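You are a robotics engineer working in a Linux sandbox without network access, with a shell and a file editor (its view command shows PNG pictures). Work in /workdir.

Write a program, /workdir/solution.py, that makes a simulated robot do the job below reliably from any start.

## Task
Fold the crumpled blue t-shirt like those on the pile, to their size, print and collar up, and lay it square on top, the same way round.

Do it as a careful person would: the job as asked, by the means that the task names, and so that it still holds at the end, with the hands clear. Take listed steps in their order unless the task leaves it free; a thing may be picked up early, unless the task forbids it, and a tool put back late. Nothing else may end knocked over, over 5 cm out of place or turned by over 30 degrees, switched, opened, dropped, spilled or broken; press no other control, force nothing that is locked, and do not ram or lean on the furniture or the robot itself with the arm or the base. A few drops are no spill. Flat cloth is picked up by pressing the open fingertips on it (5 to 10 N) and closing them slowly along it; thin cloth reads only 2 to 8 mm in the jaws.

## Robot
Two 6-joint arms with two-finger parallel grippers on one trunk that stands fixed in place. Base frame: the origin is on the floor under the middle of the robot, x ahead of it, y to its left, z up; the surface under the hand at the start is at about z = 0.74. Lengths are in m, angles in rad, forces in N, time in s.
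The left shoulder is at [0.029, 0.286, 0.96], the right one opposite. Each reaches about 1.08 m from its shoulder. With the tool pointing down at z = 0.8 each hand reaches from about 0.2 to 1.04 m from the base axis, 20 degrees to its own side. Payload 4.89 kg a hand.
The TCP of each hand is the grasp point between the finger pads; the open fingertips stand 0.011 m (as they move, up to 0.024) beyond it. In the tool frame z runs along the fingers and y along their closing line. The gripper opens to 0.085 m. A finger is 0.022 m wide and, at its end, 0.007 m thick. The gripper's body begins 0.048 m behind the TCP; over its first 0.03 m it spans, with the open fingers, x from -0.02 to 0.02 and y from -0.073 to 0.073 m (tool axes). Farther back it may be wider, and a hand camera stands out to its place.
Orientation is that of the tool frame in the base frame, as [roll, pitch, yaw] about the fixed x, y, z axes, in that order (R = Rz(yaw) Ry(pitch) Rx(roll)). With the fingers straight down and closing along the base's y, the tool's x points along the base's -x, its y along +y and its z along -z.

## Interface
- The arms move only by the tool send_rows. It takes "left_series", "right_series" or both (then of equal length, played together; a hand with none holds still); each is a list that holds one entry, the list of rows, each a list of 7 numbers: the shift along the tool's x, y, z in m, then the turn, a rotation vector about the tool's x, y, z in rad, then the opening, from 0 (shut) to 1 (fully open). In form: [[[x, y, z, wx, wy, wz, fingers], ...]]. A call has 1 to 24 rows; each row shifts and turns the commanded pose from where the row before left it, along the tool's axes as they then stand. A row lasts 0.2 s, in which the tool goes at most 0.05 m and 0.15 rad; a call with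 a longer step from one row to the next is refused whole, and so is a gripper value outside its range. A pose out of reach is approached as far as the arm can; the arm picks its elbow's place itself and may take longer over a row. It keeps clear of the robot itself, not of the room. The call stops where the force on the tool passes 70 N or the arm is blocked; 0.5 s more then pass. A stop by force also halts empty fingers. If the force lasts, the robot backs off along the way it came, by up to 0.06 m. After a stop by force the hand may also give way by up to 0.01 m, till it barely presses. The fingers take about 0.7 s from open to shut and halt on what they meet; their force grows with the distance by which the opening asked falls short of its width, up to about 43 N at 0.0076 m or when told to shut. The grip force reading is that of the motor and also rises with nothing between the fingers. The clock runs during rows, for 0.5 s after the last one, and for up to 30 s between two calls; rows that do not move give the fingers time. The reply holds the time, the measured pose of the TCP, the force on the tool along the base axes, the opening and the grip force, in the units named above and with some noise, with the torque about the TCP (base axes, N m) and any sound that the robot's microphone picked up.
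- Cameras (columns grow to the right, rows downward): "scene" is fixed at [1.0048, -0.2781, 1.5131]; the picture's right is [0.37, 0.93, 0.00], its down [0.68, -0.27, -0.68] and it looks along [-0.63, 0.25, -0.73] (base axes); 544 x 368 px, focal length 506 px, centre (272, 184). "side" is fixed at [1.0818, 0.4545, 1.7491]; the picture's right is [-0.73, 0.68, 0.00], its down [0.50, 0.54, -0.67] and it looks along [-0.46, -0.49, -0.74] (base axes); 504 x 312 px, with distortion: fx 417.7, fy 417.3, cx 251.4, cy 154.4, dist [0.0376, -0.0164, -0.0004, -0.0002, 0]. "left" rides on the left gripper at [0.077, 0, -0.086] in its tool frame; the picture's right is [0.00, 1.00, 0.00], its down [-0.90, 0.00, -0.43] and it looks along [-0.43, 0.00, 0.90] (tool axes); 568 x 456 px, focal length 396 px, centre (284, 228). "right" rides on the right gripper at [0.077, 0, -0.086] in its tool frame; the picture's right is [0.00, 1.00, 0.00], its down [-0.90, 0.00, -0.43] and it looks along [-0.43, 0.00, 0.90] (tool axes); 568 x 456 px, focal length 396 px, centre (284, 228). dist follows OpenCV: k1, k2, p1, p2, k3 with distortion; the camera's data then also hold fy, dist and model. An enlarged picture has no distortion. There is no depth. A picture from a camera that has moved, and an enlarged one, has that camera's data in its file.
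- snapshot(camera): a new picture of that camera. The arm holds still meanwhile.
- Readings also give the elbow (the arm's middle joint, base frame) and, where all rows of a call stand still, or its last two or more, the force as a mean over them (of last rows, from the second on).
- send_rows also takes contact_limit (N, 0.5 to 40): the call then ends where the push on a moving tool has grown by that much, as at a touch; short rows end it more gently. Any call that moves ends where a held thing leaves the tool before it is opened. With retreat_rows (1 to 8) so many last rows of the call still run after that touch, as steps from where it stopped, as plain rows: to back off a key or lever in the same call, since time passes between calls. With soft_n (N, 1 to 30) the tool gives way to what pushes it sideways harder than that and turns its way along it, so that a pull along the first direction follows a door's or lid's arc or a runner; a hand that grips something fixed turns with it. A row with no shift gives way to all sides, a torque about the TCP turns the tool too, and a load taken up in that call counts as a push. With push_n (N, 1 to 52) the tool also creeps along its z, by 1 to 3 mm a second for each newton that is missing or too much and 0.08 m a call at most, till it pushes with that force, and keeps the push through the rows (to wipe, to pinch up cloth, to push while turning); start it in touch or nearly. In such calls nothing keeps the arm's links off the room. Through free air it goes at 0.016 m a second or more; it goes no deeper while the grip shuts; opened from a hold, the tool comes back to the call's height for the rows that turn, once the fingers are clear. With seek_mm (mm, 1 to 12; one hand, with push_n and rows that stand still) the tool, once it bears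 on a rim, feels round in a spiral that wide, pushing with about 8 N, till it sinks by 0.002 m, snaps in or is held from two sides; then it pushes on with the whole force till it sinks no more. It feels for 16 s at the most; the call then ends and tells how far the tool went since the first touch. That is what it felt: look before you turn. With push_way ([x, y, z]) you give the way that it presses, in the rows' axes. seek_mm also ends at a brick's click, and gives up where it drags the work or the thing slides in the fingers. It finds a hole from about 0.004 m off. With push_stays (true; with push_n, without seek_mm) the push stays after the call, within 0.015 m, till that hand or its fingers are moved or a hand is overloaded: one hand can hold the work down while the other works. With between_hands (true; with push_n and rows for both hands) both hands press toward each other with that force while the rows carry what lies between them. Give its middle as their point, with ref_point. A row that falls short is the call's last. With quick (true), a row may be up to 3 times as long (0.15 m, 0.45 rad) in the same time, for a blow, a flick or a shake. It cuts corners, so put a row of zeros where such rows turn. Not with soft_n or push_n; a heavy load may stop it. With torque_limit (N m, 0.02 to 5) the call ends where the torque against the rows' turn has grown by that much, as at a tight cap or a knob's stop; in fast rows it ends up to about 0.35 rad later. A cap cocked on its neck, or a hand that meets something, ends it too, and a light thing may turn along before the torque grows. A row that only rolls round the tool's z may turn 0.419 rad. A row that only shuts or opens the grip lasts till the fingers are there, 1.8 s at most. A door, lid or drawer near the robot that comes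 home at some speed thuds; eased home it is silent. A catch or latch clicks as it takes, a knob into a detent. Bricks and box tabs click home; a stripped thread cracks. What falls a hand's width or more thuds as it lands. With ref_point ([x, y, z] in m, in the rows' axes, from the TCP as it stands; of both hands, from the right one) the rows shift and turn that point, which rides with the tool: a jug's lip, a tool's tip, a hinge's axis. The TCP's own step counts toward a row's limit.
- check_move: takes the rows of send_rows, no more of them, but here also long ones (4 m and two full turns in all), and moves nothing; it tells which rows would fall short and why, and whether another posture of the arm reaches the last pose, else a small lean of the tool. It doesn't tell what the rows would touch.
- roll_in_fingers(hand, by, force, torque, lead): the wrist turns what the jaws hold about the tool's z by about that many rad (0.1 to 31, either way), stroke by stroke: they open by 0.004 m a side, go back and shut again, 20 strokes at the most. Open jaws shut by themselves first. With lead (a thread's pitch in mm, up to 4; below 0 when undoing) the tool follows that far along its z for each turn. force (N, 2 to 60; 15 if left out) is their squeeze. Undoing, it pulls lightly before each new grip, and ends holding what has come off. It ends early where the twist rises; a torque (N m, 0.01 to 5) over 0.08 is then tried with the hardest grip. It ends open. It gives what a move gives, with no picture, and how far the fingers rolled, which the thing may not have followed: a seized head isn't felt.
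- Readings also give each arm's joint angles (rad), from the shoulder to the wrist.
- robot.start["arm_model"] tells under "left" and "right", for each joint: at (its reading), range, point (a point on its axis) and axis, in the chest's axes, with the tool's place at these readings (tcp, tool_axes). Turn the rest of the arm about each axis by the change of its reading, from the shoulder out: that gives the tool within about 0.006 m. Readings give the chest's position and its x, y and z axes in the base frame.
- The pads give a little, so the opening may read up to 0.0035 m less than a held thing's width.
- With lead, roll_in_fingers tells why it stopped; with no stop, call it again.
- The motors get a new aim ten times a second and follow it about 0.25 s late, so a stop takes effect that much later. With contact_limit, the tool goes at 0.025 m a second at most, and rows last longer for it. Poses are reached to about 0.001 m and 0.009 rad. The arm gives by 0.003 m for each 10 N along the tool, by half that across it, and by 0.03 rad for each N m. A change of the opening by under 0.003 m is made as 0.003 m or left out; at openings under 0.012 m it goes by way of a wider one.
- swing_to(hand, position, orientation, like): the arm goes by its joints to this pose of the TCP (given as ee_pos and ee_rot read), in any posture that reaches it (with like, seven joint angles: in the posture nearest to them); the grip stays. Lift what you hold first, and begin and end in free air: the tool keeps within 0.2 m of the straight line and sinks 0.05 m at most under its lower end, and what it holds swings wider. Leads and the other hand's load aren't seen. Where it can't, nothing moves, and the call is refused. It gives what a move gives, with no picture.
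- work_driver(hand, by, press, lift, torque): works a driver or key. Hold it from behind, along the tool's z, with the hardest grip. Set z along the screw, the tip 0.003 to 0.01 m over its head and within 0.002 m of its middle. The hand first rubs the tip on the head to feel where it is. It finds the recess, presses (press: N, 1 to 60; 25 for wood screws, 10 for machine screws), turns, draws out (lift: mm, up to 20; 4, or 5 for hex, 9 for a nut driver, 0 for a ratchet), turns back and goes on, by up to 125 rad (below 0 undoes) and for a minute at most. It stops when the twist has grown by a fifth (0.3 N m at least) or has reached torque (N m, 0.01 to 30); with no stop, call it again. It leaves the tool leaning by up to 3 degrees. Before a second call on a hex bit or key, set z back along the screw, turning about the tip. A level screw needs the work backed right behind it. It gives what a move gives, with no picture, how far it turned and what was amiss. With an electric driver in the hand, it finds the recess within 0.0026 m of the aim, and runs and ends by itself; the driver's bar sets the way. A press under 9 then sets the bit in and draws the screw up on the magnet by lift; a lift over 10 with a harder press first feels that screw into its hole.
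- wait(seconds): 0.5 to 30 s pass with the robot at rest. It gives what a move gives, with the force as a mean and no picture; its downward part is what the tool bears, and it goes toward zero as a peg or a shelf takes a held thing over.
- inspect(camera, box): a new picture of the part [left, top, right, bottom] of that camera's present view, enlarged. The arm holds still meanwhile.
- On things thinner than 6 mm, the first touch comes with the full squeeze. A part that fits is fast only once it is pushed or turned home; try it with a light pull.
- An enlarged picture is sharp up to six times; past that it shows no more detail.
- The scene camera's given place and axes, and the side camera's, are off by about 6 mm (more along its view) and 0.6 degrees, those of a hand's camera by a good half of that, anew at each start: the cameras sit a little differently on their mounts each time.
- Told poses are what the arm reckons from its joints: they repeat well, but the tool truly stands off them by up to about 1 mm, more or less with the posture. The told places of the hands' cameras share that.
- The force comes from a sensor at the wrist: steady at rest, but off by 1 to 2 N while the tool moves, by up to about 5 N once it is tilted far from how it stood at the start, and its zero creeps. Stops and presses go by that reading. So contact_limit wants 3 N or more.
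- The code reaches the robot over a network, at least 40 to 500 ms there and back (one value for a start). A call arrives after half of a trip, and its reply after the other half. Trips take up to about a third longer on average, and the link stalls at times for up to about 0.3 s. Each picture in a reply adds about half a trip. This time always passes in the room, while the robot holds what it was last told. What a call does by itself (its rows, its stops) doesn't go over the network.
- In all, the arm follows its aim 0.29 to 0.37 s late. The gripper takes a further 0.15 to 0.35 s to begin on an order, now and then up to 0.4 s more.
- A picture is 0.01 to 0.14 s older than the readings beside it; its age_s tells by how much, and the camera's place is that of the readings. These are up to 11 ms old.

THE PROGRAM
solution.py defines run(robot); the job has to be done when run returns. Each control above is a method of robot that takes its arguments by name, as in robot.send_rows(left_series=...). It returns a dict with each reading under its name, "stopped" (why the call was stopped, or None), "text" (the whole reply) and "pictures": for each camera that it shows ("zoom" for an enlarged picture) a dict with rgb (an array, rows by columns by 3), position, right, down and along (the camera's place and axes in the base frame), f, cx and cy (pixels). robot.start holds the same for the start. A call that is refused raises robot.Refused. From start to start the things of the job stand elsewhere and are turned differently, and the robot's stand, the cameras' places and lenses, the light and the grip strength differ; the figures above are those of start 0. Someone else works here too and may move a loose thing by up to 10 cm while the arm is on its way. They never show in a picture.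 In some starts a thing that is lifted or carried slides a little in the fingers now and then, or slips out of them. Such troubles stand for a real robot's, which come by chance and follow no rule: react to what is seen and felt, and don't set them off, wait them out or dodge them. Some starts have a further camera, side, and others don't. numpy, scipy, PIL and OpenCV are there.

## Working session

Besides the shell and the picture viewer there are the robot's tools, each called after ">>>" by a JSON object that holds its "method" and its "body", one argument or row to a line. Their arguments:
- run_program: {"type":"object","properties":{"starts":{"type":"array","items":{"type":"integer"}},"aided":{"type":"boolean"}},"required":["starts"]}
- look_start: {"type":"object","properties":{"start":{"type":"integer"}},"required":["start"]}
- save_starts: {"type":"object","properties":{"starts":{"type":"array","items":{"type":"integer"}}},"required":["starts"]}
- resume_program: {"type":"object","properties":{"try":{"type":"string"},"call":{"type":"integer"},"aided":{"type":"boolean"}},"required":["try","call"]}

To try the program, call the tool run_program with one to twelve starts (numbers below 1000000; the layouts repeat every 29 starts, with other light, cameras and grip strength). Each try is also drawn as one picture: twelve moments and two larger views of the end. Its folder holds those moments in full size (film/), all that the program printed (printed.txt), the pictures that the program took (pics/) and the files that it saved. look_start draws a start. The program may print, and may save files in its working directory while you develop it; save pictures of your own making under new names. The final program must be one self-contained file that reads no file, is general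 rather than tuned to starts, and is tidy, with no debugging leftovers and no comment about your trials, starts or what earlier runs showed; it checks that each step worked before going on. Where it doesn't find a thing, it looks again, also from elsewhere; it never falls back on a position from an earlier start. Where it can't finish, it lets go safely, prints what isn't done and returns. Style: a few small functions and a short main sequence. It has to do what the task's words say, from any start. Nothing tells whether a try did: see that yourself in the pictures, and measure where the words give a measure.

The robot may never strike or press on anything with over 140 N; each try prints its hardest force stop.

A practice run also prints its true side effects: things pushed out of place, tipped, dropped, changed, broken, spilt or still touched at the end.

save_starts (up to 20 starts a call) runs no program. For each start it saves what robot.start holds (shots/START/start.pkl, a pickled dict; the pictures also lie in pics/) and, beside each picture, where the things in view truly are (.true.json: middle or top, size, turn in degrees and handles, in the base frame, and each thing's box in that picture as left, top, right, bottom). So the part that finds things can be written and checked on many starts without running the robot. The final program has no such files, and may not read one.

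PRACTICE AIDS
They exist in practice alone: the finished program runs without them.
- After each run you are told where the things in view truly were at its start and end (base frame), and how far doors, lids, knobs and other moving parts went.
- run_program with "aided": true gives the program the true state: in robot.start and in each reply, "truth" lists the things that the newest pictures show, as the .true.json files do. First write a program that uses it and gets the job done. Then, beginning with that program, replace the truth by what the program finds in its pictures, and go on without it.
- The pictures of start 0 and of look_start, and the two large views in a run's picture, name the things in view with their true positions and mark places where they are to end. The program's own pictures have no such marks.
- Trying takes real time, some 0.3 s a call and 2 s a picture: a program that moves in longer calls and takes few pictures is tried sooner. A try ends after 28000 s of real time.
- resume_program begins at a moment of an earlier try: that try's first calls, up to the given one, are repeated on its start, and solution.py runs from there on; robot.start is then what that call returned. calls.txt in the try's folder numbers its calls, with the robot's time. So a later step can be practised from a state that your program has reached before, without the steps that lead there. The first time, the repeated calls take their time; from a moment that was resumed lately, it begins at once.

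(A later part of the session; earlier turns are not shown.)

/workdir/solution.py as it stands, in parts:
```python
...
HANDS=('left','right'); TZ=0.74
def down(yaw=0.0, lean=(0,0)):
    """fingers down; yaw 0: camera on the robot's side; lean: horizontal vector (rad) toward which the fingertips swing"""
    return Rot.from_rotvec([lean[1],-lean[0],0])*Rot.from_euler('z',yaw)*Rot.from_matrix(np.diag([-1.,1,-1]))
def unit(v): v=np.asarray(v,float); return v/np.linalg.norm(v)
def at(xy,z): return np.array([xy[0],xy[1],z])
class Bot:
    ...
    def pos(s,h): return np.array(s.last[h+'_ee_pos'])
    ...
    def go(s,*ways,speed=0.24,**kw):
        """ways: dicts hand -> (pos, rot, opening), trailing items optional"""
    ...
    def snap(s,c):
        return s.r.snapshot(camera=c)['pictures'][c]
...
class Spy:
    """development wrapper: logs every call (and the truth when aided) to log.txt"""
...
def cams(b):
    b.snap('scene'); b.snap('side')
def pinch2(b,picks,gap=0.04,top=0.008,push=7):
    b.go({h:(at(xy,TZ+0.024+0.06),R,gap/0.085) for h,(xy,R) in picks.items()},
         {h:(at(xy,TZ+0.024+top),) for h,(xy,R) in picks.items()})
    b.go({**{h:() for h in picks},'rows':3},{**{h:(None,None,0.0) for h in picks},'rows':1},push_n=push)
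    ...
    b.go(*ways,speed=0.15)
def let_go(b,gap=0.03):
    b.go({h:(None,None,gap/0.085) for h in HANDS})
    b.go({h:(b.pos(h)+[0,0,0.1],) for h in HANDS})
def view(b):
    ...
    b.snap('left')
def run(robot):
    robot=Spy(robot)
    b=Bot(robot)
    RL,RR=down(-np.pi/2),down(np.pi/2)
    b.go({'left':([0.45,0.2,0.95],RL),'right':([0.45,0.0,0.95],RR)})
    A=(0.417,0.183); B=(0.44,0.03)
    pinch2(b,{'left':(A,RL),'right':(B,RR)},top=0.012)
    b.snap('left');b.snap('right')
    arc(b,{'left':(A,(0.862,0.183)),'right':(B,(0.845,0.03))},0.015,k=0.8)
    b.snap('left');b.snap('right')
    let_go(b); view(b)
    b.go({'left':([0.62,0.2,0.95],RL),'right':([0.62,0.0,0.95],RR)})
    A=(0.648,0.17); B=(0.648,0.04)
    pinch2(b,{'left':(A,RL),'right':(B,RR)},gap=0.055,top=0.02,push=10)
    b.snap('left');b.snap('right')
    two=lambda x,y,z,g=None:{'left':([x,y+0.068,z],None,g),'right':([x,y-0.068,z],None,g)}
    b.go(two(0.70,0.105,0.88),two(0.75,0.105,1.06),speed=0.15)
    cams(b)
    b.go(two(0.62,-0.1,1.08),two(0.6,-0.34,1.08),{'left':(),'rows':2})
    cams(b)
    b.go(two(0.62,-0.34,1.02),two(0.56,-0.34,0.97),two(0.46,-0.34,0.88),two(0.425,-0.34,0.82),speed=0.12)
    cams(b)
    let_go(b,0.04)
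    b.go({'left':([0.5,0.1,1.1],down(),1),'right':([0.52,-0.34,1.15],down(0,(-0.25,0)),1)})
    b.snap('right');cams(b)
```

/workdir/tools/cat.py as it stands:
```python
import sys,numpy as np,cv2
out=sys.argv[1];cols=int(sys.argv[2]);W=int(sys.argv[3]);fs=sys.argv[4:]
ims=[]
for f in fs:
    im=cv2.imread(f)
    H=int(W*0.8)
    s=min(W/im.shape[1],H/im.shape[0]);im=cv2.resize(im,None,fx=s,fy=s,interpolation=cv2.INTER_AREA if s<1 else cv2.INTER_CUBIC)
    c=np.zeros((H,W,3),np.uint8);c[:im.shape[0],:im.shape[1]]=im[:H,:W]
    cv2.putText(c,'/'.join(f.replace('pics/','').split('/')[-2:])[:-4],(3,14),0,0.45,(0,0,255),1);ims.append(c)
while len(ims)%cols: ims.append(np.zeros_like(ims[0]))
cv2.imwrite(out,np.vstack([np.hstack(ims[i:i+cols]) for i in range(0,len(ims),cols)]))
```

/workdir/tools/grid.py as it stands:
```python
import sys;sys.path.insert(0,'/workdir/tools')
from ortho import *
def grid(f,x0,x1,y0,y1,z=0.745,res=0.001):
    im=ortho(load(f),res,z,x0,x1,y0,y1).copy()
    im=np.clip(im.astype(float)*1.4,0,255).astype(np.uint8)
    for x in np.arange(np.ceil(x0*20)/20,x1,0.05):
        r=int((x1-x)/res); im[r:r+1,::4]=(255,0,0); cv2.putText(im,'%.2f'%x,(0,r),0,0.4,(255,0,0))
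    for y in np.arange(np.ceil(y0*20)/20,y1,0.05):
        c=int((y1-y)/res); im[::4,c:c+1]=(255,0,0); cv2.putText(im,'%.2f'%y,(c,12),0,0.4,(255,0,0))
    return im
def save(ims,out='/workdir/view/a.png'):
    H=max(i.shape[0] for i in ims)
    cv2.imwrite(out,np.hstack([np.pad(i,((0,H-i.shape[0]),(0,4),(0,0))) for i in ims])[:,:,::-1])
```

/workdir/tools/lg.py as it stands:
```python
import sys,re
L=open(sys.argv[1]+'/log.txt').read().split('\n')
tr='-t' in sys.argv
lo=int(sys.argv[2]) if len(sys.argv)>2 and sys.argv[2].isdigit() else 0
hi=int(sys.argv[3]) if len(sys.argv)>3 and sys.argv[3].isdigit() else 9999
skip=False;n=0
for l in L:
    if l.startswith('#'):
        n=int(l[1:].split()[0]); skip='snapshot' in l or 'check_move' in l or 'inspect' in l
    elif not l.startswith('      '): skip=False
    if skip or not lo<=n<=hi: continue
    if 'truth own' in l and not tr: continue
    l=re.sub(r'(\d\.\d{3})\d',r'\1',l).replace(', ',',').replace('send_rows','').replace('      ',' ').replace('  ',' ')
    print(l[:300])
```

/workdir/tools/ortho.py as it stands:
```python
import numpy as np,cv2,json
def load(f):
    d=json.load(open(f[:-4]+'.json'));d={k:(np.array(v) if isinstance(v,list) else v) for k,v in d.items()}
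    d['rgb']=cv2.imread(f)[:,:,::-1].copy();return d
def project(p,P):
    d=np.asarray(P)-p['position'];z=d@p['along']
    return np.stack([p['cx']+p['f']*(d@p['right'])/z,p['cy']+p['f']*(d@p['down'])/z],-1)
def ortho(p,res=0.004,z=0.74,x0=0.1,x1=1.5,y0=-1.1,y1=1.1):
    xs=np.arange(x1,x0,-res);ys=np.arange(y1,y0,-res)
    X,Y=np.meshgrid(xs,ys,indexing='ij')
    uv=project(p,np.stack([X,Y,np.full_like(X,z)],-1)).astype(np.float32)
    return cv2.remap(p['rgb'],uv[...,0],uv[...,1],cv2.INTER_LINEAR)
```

View /workdir/view/a.png

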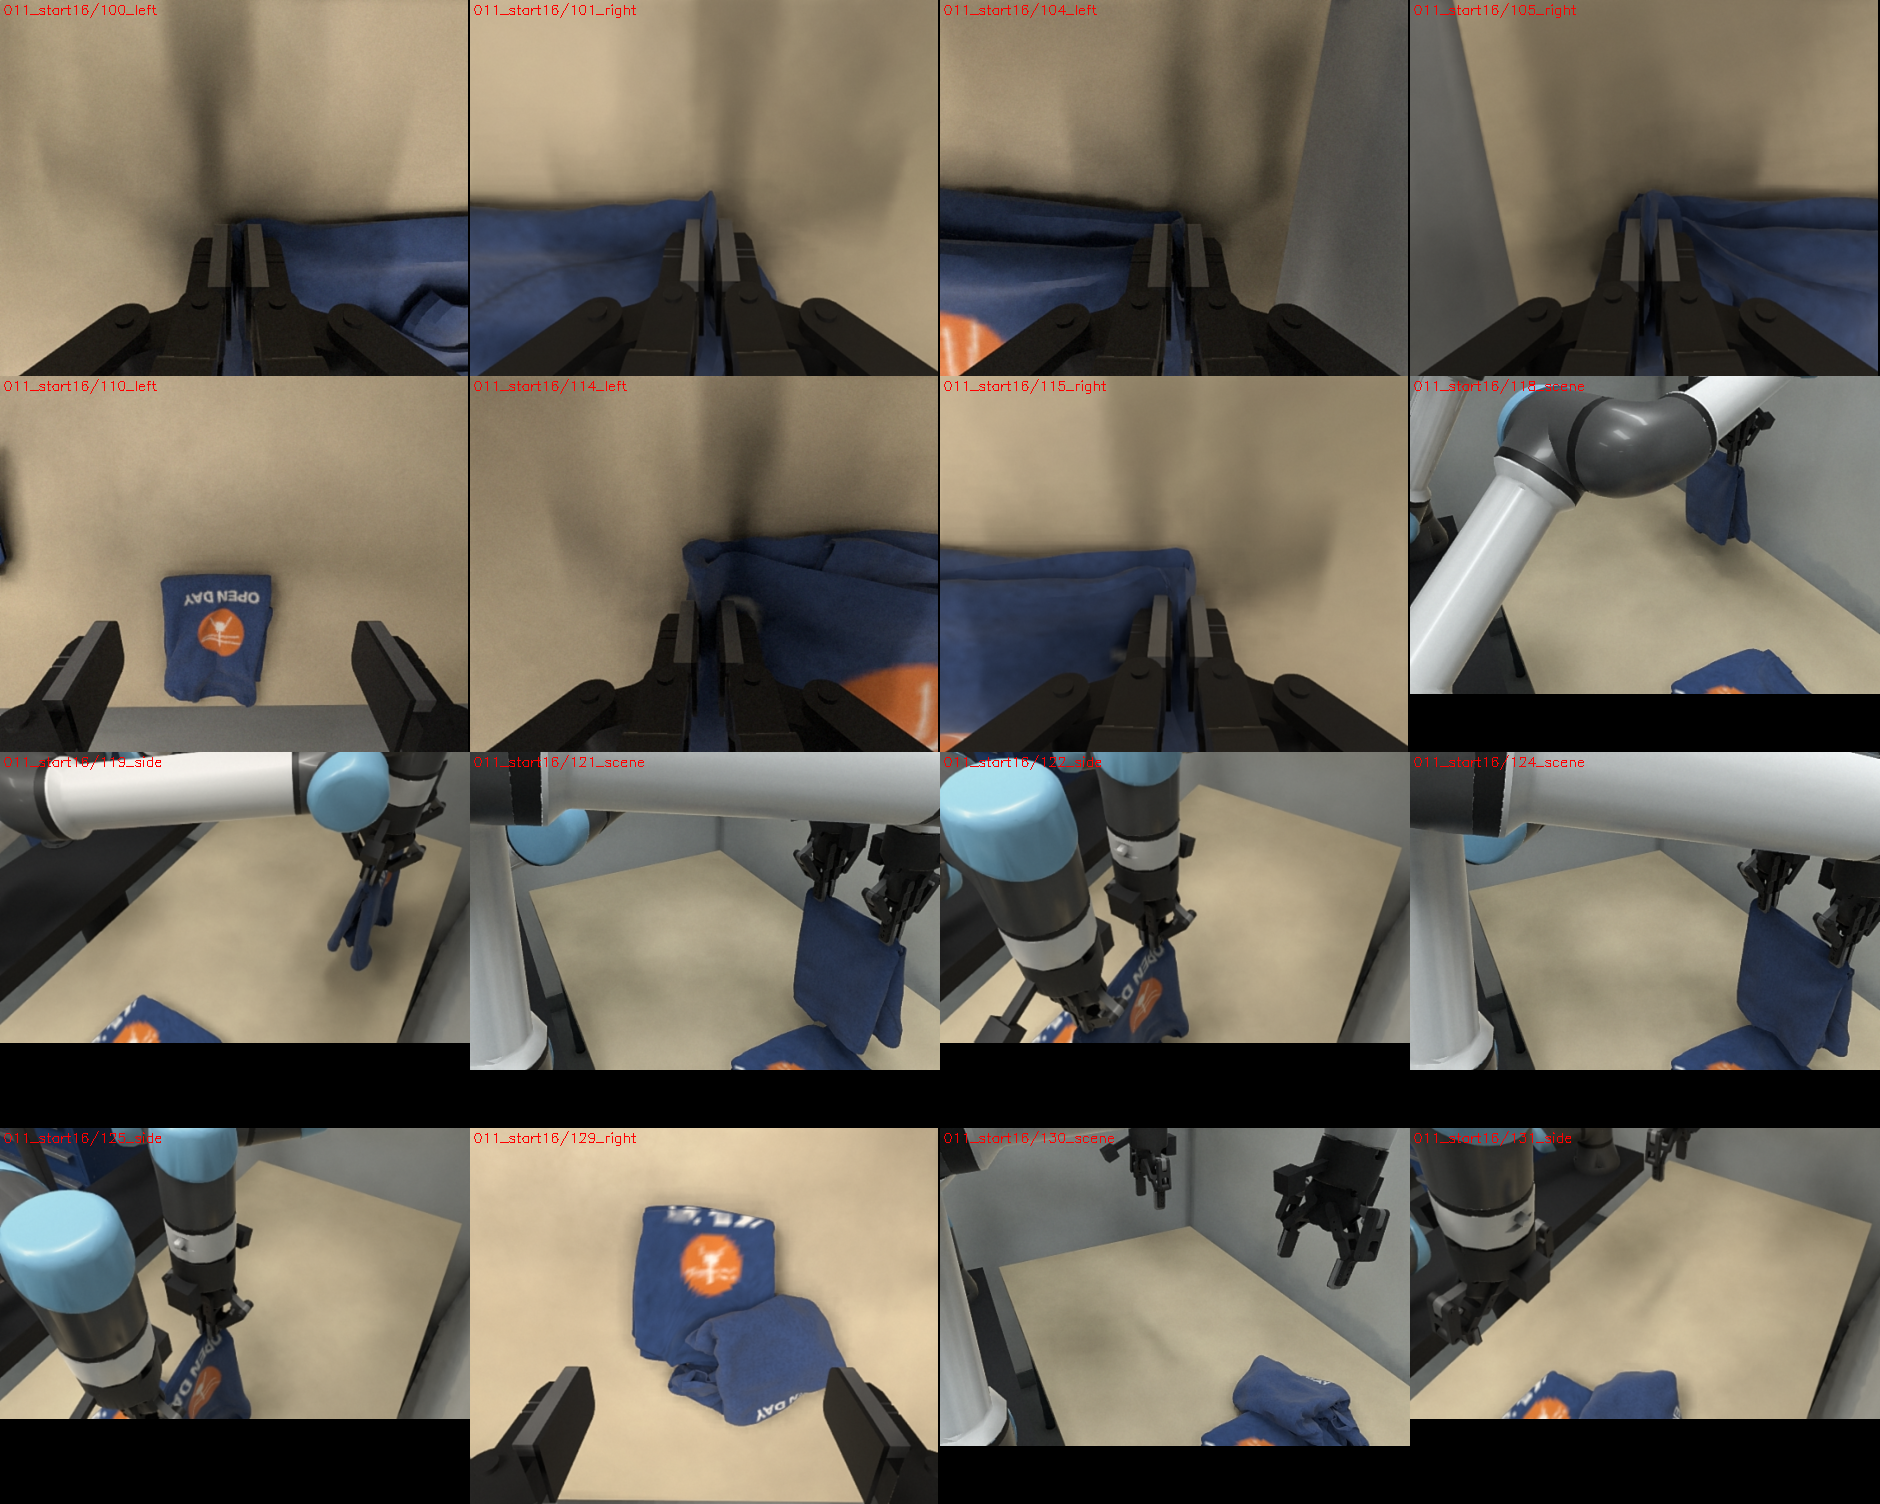

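```bash
cd /workdir; python - <<'E'
import sys;sys.path.insert(0,'/workdir/tools')
from grid import *
save([grid('runs/011_start16/pics/110_left.png',0.58,0.95,-0.05,0.3,0.76,0.0006)])
s=open('solution.py').read()
s=s.replace('''def let_go(b,gap=0.03):
    b.go({h:(None,None,gap/0.085) for h in HANDS})
    b.go({h:(b.pos(h)+[0,0,0.1],) for h in HANDS})''','''def let_go(b,gap=0.03,hands=HANDS):
    b.go({h:(None,None,gap/0.085) for h in hands})
    b.go({h:(b.pos(h)+[0,0,0.1],) for h in hands})''')
s=s[:s.index('def run(robot)')]+'''def run(robot):
    robot=Spy(robot)
    robot.start=robot.wait(seconds=0.5)
    b=Bot(robot)
    RR=down(np.pi/2)
    b.go({'left':([0.45,0.4,1.1],down()),'right':([0.62,0.0,0.95],RR)})
    pinch2(b,{'right':((0.648,0.107),RR)},gap=0.06,top=0.02,push=10)
    b.snap('right')
    one=lambda x,y,z,g=None:{'right':([x,y,z],None,g)}
    b.go(one(0.70,0.105,0.88),one(0.72,0.08,1.04),speed=0.15)
    cams(b)
    b.go(one(0.65,-0.1,1.08),one(0.63,-0.34,1.08),{'right':(),'rows':2})
    cams(b)
    b.go(one(0.63,-0.34,1.02),one(0.56,-0.34,0.97),one(0.46,-0.34,0.88),one(0.425,-0.34,0.82),speed=0.12)
    cams(b)
    let_go(b,0.04,['right'])
    b.go({'right':([0.52,-0.34,1.15],down(0,(-0.25,0)),1)})
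    b.snap('right');cams(b)
'''
open('solution.py','w').write(s)
E
cp view/a.png view/b.png; sed -n 83,87p runs/011_start16/calls.txt
```

```text
83 141.9 s send_rows
84 145.2 s send_rows
85 145.3 s snapshot
86 148.4 s send_rows
87 149.9 s send_rows
```

>>> {"method": "resume_program", "body": {
  "try": "011_start16",
  "call": 85,
  "aided": true
}}

```text
start 16: the program ran to its end; ended at 171 s after 20 calls; force stops 0; side effects: none; picture: runs/012_start16/film.png
truly, at the start (base frame, m): blue t-shirt middle [0.464, -0.023, 0.766], its own corners (two of the hem, then the upper outer ends) [[0.415, -0.056, 0.746], [0.431, -0.005, 0.742], [0.48, -0.054, 0.741], [0.434, 0.12, 0.747]], the middle of its top edge [0.496, 0.023, 0.742], 20% lying open; folded blue t-shirt middle [0.53, -0.34, 0.771], turned -92.0 degrees; folded blue t-shirt middle [0.527, -0.351, 0.75], turned -95.0 degrees
truly, at the end (base frame, m): blue t-shirt middle [0.523, -0.339, 0.8], its own corners (two of the hem, then the upper outer ends) [[0.614, -0.335, 0.81], [0.595, -0.371, 0.81], [0.58, -0.384, 0.803], [0.568, -0.263, 0.788]], the middle of its top edge [0.631, -0.324, 0.784], 23% lying open; folded blue t-shirt middle [0.53, -0.34, 0.771], turned -92.0 degrees; folded blue t-shirt middle [0.527, -0.351, 0.75], turned -95.0 degrees
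```

```bash
cd /workdir; python tools/lg.py runs/012_start16 | cut -c1-200; tail -1 runs/012_start16/calls.txt;  python tools/cat.py view/a.png 4 470 view/b.png $(ls runs/012*/pics/*.png | tail -10)
```

```text
#1 t=146.4 real=1/1 wait {'seconds': 0.5} 
#2 t=149.6 real=2/3 [12]  L [0.449,0.400,1.099] F[0.9,-0.5,-0.1] gap 0.085 0.0 | R [0.620,-0.000,0.948] F[-0.7,0.5,0.2] gap 0.030 0.0
#3 t=151.3 real=3/6 [5]  R [0.649,0.107,0.784] F[-0.3,-0.1,0.4] gap 0.060 0.0
#4 t=154.1 real=16/21 [4] {'push_n': 10} R [0.650,0.107,0.770] F[-1.8,-0.3,10.4] gap 0.005 26.0
#6 t=157.1 real=18/41 [11]  R [0.719,0.079,1.035] F[-0.6,-0.2,-1.2] gap 0.004 25.7
#9 t=160.6 real=19/63 [13]  R [0.628,-0.339,1.080] F[0.1,0.3,-1.0] gap 0.004 25.7
#12 t=164.7 real=24/90 [16]  R [0.424,-0.339,0.821] F[0.2,0.4,1.1] gap 0.004 26.1
#15 t=166.3 real=11/104 [1]  R [0.424,-0.339,0.820] F[-0.8,0.1,0.1] gap 0.039 0.1
#16 t=167.5 real=6/110 [3]  R [0.424,-0.339,0.920] F[-1.0,-0.4,-1.0] gap 0.039 0.1
#17 t=170.6 real=2/112 [12]  R [0.520,-0.341,1.150] F[-1.4,0.5,0.3] gap 0.084 0.1

105 170.8 s snapshot
```

View /workdir/view/a.png

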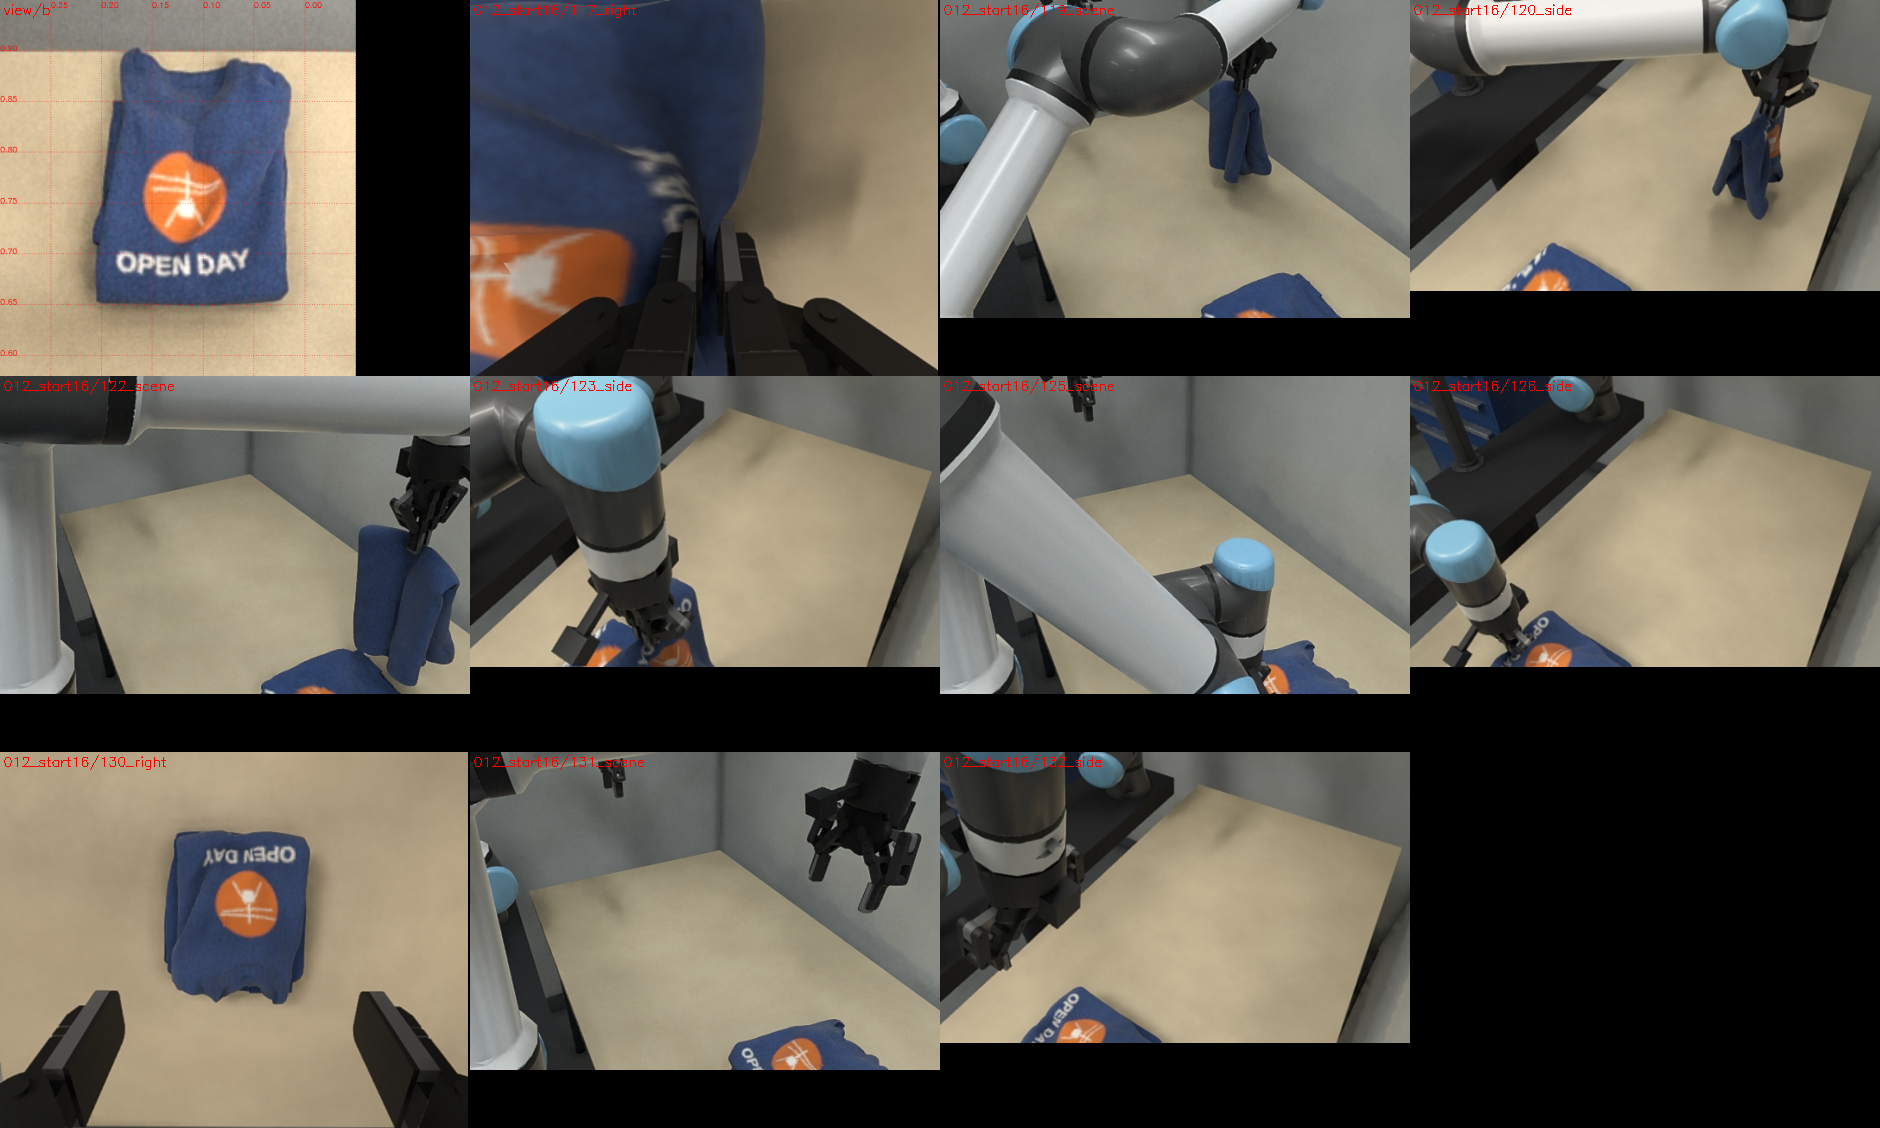

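```bash
cd /workdir; python - <<'E'
s=open('solution.py').read()
s=s[:s.index('def run(robot)')]+'''def run(robot):
    robot=Spy(robot)
    b=Bot(robot)
    a=0.95;gap=0.055
    RR=down(np.pi/2,(a,0))
    z=np.array([np.sin(a),0,-np.cos(a)]); yd=np.array([-np.cos(a),0,-np.sin(a)])
    tcp=lambda x,h,g:np.array([x,0.107,TZ+h])-z*0.023-yd*(g/2+0.007)
    b.go({'left':([0.45,0.4,1.1],down()),'right':(tcp(0.61,0.08,gap),RR,gap/0.085)},{'right':(tcp(0.615,0.006,gap),)})
    b.go({'right':(tcp(0.615,-0.006,gap),)},contact_limit=3)
    b.snap('right')
    p=b.pos('right')
    b.go({'right':(p+[0.06,0,0.0005],)},speed=0.06)
    b.snap('right')
    b.go({'right':(b.pos('right')+yd*0.012,None,0.35)},{'right':(None,None,0)})
    b.snap('right')
    one=lambda x,y,z,l,g=None:{'right':([x,y,z],down(np.pi/2,(l,0)),g)}
    b.go(one(0.72,0.105,0.88,0.6),one(0.75,0.08,1.04,0.1),speed=0.15)
    cams(b)
    b.go(one(0.65,-0.1,1.08,0.1),one(0.63,-0.34,1.08,0.1),{'right':(),'rows':2})
    cams(b)
    b.go(one(0.63,-0.34,1.02,0.1),one(0.56,-0.34,0.97,0.4),one(0.46,-0.34,0.88,0.8),one(0.425,-0.34,0.81,1.0),speed=0.12)
    cams(b)
    b.go({'right':(None,None,0.35)})
    b.snap('right')
    b.go({'right':(b.pos('right')+[-0.05,0,0.01],)},{'right':(b.pos('right')+[-0.05,0,0.1],)},speed=0.1)
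    b.go({'right':([0.52,-0.34,1.15],down(0,(-0.25,0)),1)})
    b.snap('right');cams(b)
'''
open('solution.py','w').write(s)
E
```

```text
(no output)
```

>>> {"method": "resume_program", "body": {
  "try": "011_start16",
  "call": 85,
  "aided": true
}}

```text
start 16: the program ran to its end; ended at 174 s after 23 calls; force stops 0; side effects: none; picture: runs/013_start16/film.png
truly, at the start (base frame, m): blue t-shirt middle [0.464, -0.023, 0.766], its own corners (two of the hem, then the upper outer ends) [[0.415, -0.056, 0.746], [0.431, -0.005, 0.742], [0.48, -0.054, 0.741], [0.434, 0.12, 0.747]], the middle of its top edge [0.496, 0.023, 0.742], 20% lying open; folded blue t-shirt middle [0.53, -0.34, 0.771], turned -92.0 degrees; folded blue t-shirt middle [0.527, -0.351, 0.75], turned -95.0 degrees
truly, at the end (base frame, m): blue t-shirt middle [0.53, -0.337, 0.802], its own corners (two of the hem, then the upper outer ends) [[0.614, -0.328, 0.791], [0.597, -0.353, 0.803], [0.592, -0.374, 0.792], [0.522, -0.247, 0.784]], the middle of its top edge [0.651, -0.327, 0.787], 23% lying open; folded blue t-shirt middle [0.53, -0.34, 0.771], turned -92.0 degrees; folded blue t-shirt middle [0.527, -0.351, 0.75], turned -95.0 degrees
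```

```bash
cd /workdir; python tools/lg.py runs/013_start16 | cut -c1-200; tail -1 runs/013_start16/calls.txt;  python tools/cat.py view/a.png 4 470 $(ls runs/013*/pics/*.png | tail -13 | head -12)
```

```text
#1 t=149.0 real=2/2 [15]  L [0.449,0.399,1.099] F[0.5,-0.8,-0.8] gap 0.085 0.0 | R [0.617,0.105,0.786] F[-1.0,0.1,-2.8] gap 0.055 0.0
#2 t=150.2 real=1/3 [1] {'contact_limit': 3} STOP:stopped in row 1 (right hand): the force on the tool changed by as much as was asked; the commanded pose now lies on the row's line,as far along as th
 note stopped in row 1 (right hand): the force on the tool changed by as much as was asked; the commanded pose now lies on the row's line,as far along as the tool got
#4 t=152.2 real=5/9 [6]  R [0.677,0.106,0.781] F[-1.4,0.3,-3.3] gap 0.055 0.1
#6 t=158.1 real=28/38 [2]  R [0.67,0.106,0.771] F[-1.0,0.6,-3.1] gap 0.008 11.9
#8 t=160.9 real=19/58 [10]  R [0.749,0.080,1.040] F[-0.2,-0.3,-1.2] gap 0.008 9.3
#11 t=164.3 real=19/79 [13]  R [0.631,-0.340,1.080] F[0.4,0.2,-1.1] gap 0.008 9.9
#14 t=167.8 real=21/102 [17]  R [0.470,-0.339,0.889] F[-0.6,-0.1,-3.1] gap 0.007 8.3
 note right hand out of reach,approached as far as the arm can: row 13 (row 13: the arm would meet the robot's body; short by 0.014 m and 0.035 rad)
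#17 t=169.2 real=7/110 [1]  R [0.471,-0.339,0.889] F[-1.0,0.3,-2.6] gap 0.029 0.1
#19 t=170.1 real=4/116 [8]  R [0.471,-0.339,0.889] F[-0.9,0.1,-2.8] gap 0.029 0.6
 note right hand out of reach,approached as far as the arm can: row 1 (row 1: the arm would meet the robot's body; short by 0.017 m and 0.0 rad)
#20 t=173.5 real=12/127 [13]  R [0.518,-0.340,1.150] F[-0.9,-0.3,0.2] gap 0.085 0.1

108 173.8 s snapshot
```

View /workdir/view/a.png

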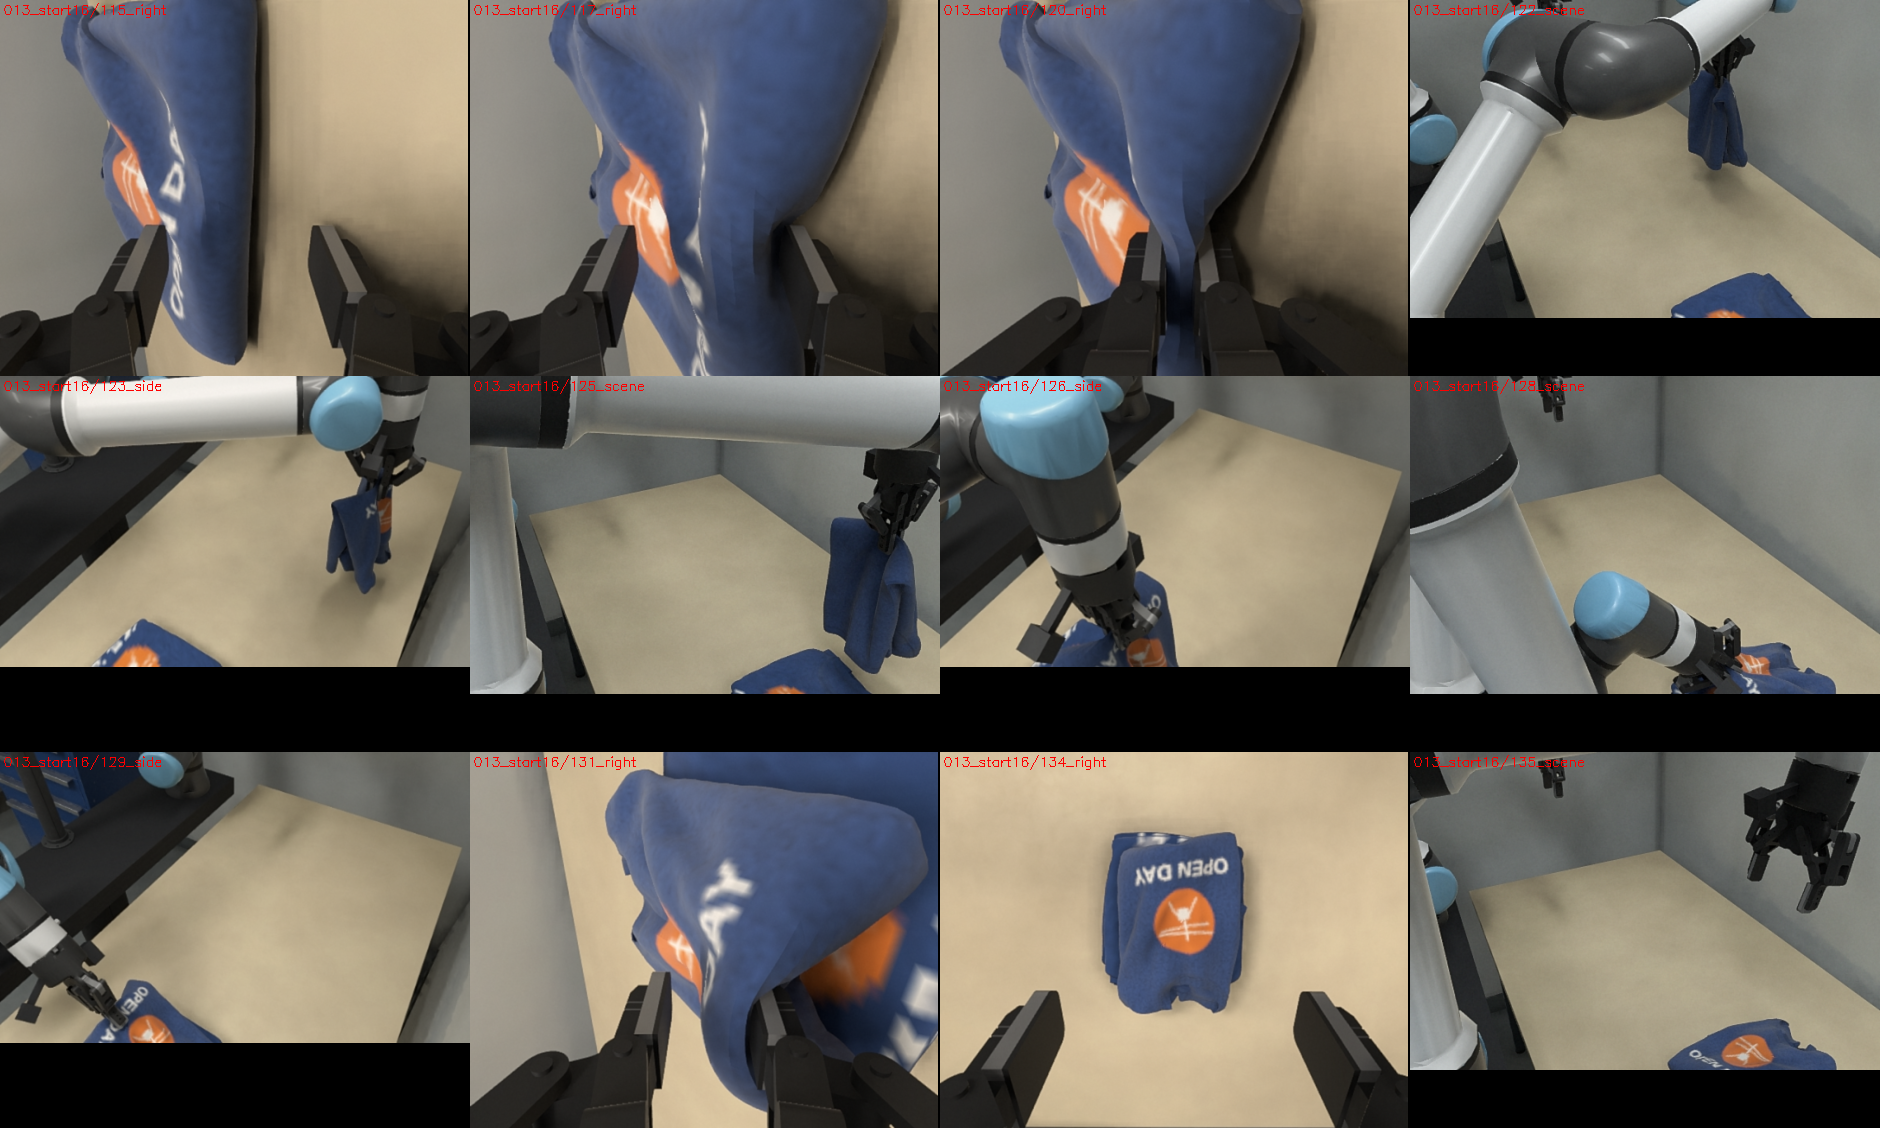

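```bash
cd /workdir; python - <<'E'
s=open('solution.py').read()
s=s[:s.index('def run(robot)')]+'''def run(robot):
    robot=Spy(robot)
    b=Bot(robot)
    a=0.95;gap=0.06
    def pose(xy,h,u,g,a=a):
        R=down(np.arctan2(u[1],u[0])-np.pi/2,a*np.array(u))
        z=np.array([*(np.sin(a)*np.array(u)),-np.cos(a)]); yd=np.array([*(-np.cos(a)*np.array(u)),-np.sin(a)])
        return at(xy,TZ+h)-z*0.023-yd*(g/2+0.007),R
    u=np.array([0,1.]); p=np.array([0.77,0.015])
    b.go({'left':([0.45,0.4,1.1],down()),'right':(*pose(p-0.025*u,0.08,u,gap),gap/0.085)},{'right':pose(p-0.025*u,0.006,u,gap)})
    b.go({'right':pose(p-0.025*u,-0.006,u,gap)},contact_limit=3)
    b.snap('right')
    b.go({'right':(b.pos('right')+[0,0.06,0.0005],)},speed=0.06)
    b.snap('right')
    b.go({'right':(None,None,0)})
    b.snap('right')
    p=p+0.035*u; rear=p+0.12*u
    H=0.075
    b.go({'right':pose(p-0.02*u,0.05,u,0.008)},speed=0.1)
    p=p-0.02*u
    for goal,h in (((0.52,-0.11),0.05),((0.53,-0.19),H+0.02),((0.53,-0.27),H+0.02),((0.53,-0.35),H),((0.53,-0.41),0.052)):
        ways=[];n=int(np.linalg.norm(goal-p)/0.024)+1;p0=p
        for i in range(1,n+1):
            p=p0+(goal-p0)*i/n; un=unit(rear-p); rear=p+0.12*un; u=un
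            ways.append({'right':pose(p,h,u,0.008)})
        b.go(*ways)
        b.snap('right');b.snap('scene')
    b.go({'right':(None,None,0.3)})
    b.go({'right':(b.pos('right')+[0,-0.06,0.0],)},{'right':(b.pos('right')+[0,-0.07,0.1],)},speed=0.1)
    b.go({'right':([0.52,-0.34,1.15],down(0,(-0.25,0)),1)})
    b.snap('right');cams(b)
'''
open('solution.py','w').write(s)
E
```

```text
(no output)
```

>>> {"method": "resume_program", "body": {
  "try": "011_start16",
  "call": 85,
  "aided": true
}}

```text
start 16: the program ran to its end; ended at 172 s after 29 calls; force stops 0; side effects: none; picture: runs/014_start16/film.png
truly, at the start (base frame, m): blue t-shirt middle [0.464, -0.023, 0.766], its own corners (two of the hem, then the upper outer ends) [[0.415, -0.056, 0.746], [0.431, -0.005, 0.742], [0.48, -0.054, 0.741], [0.434, 0.12, 0.747]], the middle of its top edge [0.496, 0.023, 0.742], 20% lying open; folded blue t-shirt middle [0.53, -0.34, 0.771], turned -92.0 degrees; folded blue t-shirt middle [0.527, -0.351, 0.75], turned -95.0 degrees
truly, at the end (base frame, m): blue t-shirt middle [0.525, -0.342, 0.798], its own corners (two of the hem, then the upper outer ends) [[0.624, -0.313, 0.788], [0.597, -0.361, 0.811], [0.576, -0.402, 0.81], [0.491, -0.241, 0.812]], the middle of its top edge [0.647, -0.354, 0.791], 24% lying open; folded blue t-shirt middle [0.53, -0.34, 0.771], turned -92.0 degrees; folded blue t-shirt middle [0.527, -0.351, 0.75], turned -95.0 degrees
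```

```bash
cd /workdir; python tools/lg.py runs/014_start16 | cut -c1-160; tail -1 runs/014_start16/calls.txt;  python tools/cat.py view/a.png 5 380 $(ls runs/014*/pics/*.png | tail -16 | head -15)
```

```text
#1 t=148.4 real=3/3 [12]  L [0.45,0.399,1.098] F[0.7,-1.5,-0.7] gap 0.085 0.0 | R [0.770,-0.008,0.789] F[-0.1,2.8,0.7] gap 0.060 0.0
#2 t=149.7 real=1/4 [1] {'contact_limit': 3} STOP:stopped in row 1 (right hand): the force on the tool changed by as much as was asked; the commanded pose now l
 note stopped in row 1 (right hand): the force on the tool changed by as much as was asked; the commanded pose now lies on the row's line,as far along as the to
#4 t=151.7 real=7/11 [6]  R [0.770,0.052,0.782] F[0.0,2.3,0.4] gap 0.060 0.3
#6 t=154.5 real=19/32 [1]  R [0.770,0.052,0.782] F[-0.7,2.2,0.4] gap 0.008 20.2
#8 t=155.9 real=9/42 [3]  R [0.770,0.017,0.811] F[0.2,3.1,-0.4] gap 0.008 20.0
#9 t=159.3 real=23/65 [13]  R [0.510,-0.117,0.813] F[0.3,2.7,-2.8] gap 0.008 19.8
#12 t=161.1 real=13/80 [5]  R [0.523,-0.200,0.857] F[-0.1,3.1,-1.4] gap 0.008 19.5
#15 t=163.0 real=14/97 [4]  R [0.527,-0.282,0.857] F[0.0,3.3,-1.6] gap 0.008 19.8
#18 t=164.6 real=11/110 [4]  R [0.527,-0.362,0.837] F[0.1,3.8,-0.5] gap 0.008 19.8
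#21 t=166.1 real=11/124 [3]  R [0.529,-0.422,0.815] F[-0.3,4.0,-0.1] gap 0.008 19.8
#24 t=167.5 real=9/134 [1]  R [0.529,-0.422,0.814] F[-0.1,3.0,-0.3] gap 0.026 0.0
#25 t=169.9 real=13/147 [9]  R [0.528,-0.492,0.915] F[0.3,2.4,-0.5] gap 0.026 0.1
#26 t=172.2 real=2/149 [8]  R [0.519,-0.340,1.150] F[-1.4,0.1,0.9] gap 0.084 0.0

114 172.4 s snapshot
```

View /workdir/view/a.png

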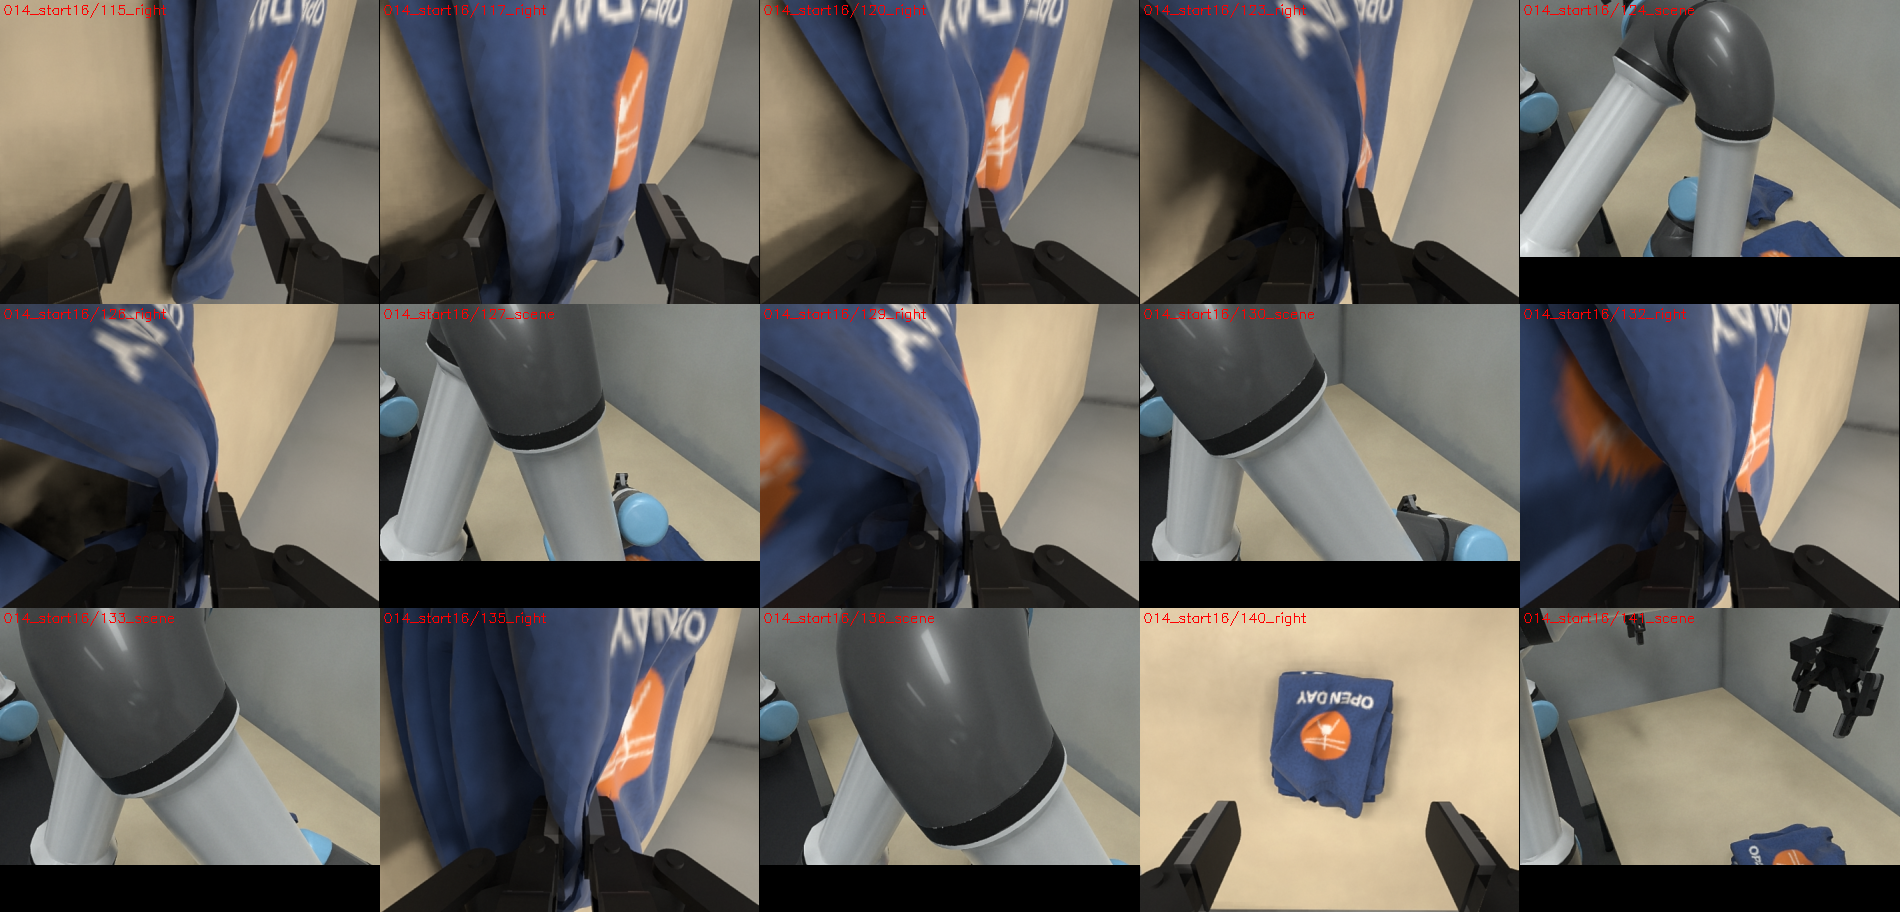

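```bash
cd /workdir; python - <<'E'
import sys;sys.path.insert(0,'/workdir/tools')
from grid import *
save([grid('runs/011_start16/pics/110_left.png',0.60,0.92,-0.03,0.25,0.76,0.0007)]+[grid(f,0.38,0.70,-0.48,-0.2,0.8,0.0007) for f in ['runs/012_start16/pics/130_right.png','runs/013_start16/pics/134_right.png','runs/014_start16/pics/140_right.png']])
E
```

```text
(no output)
```

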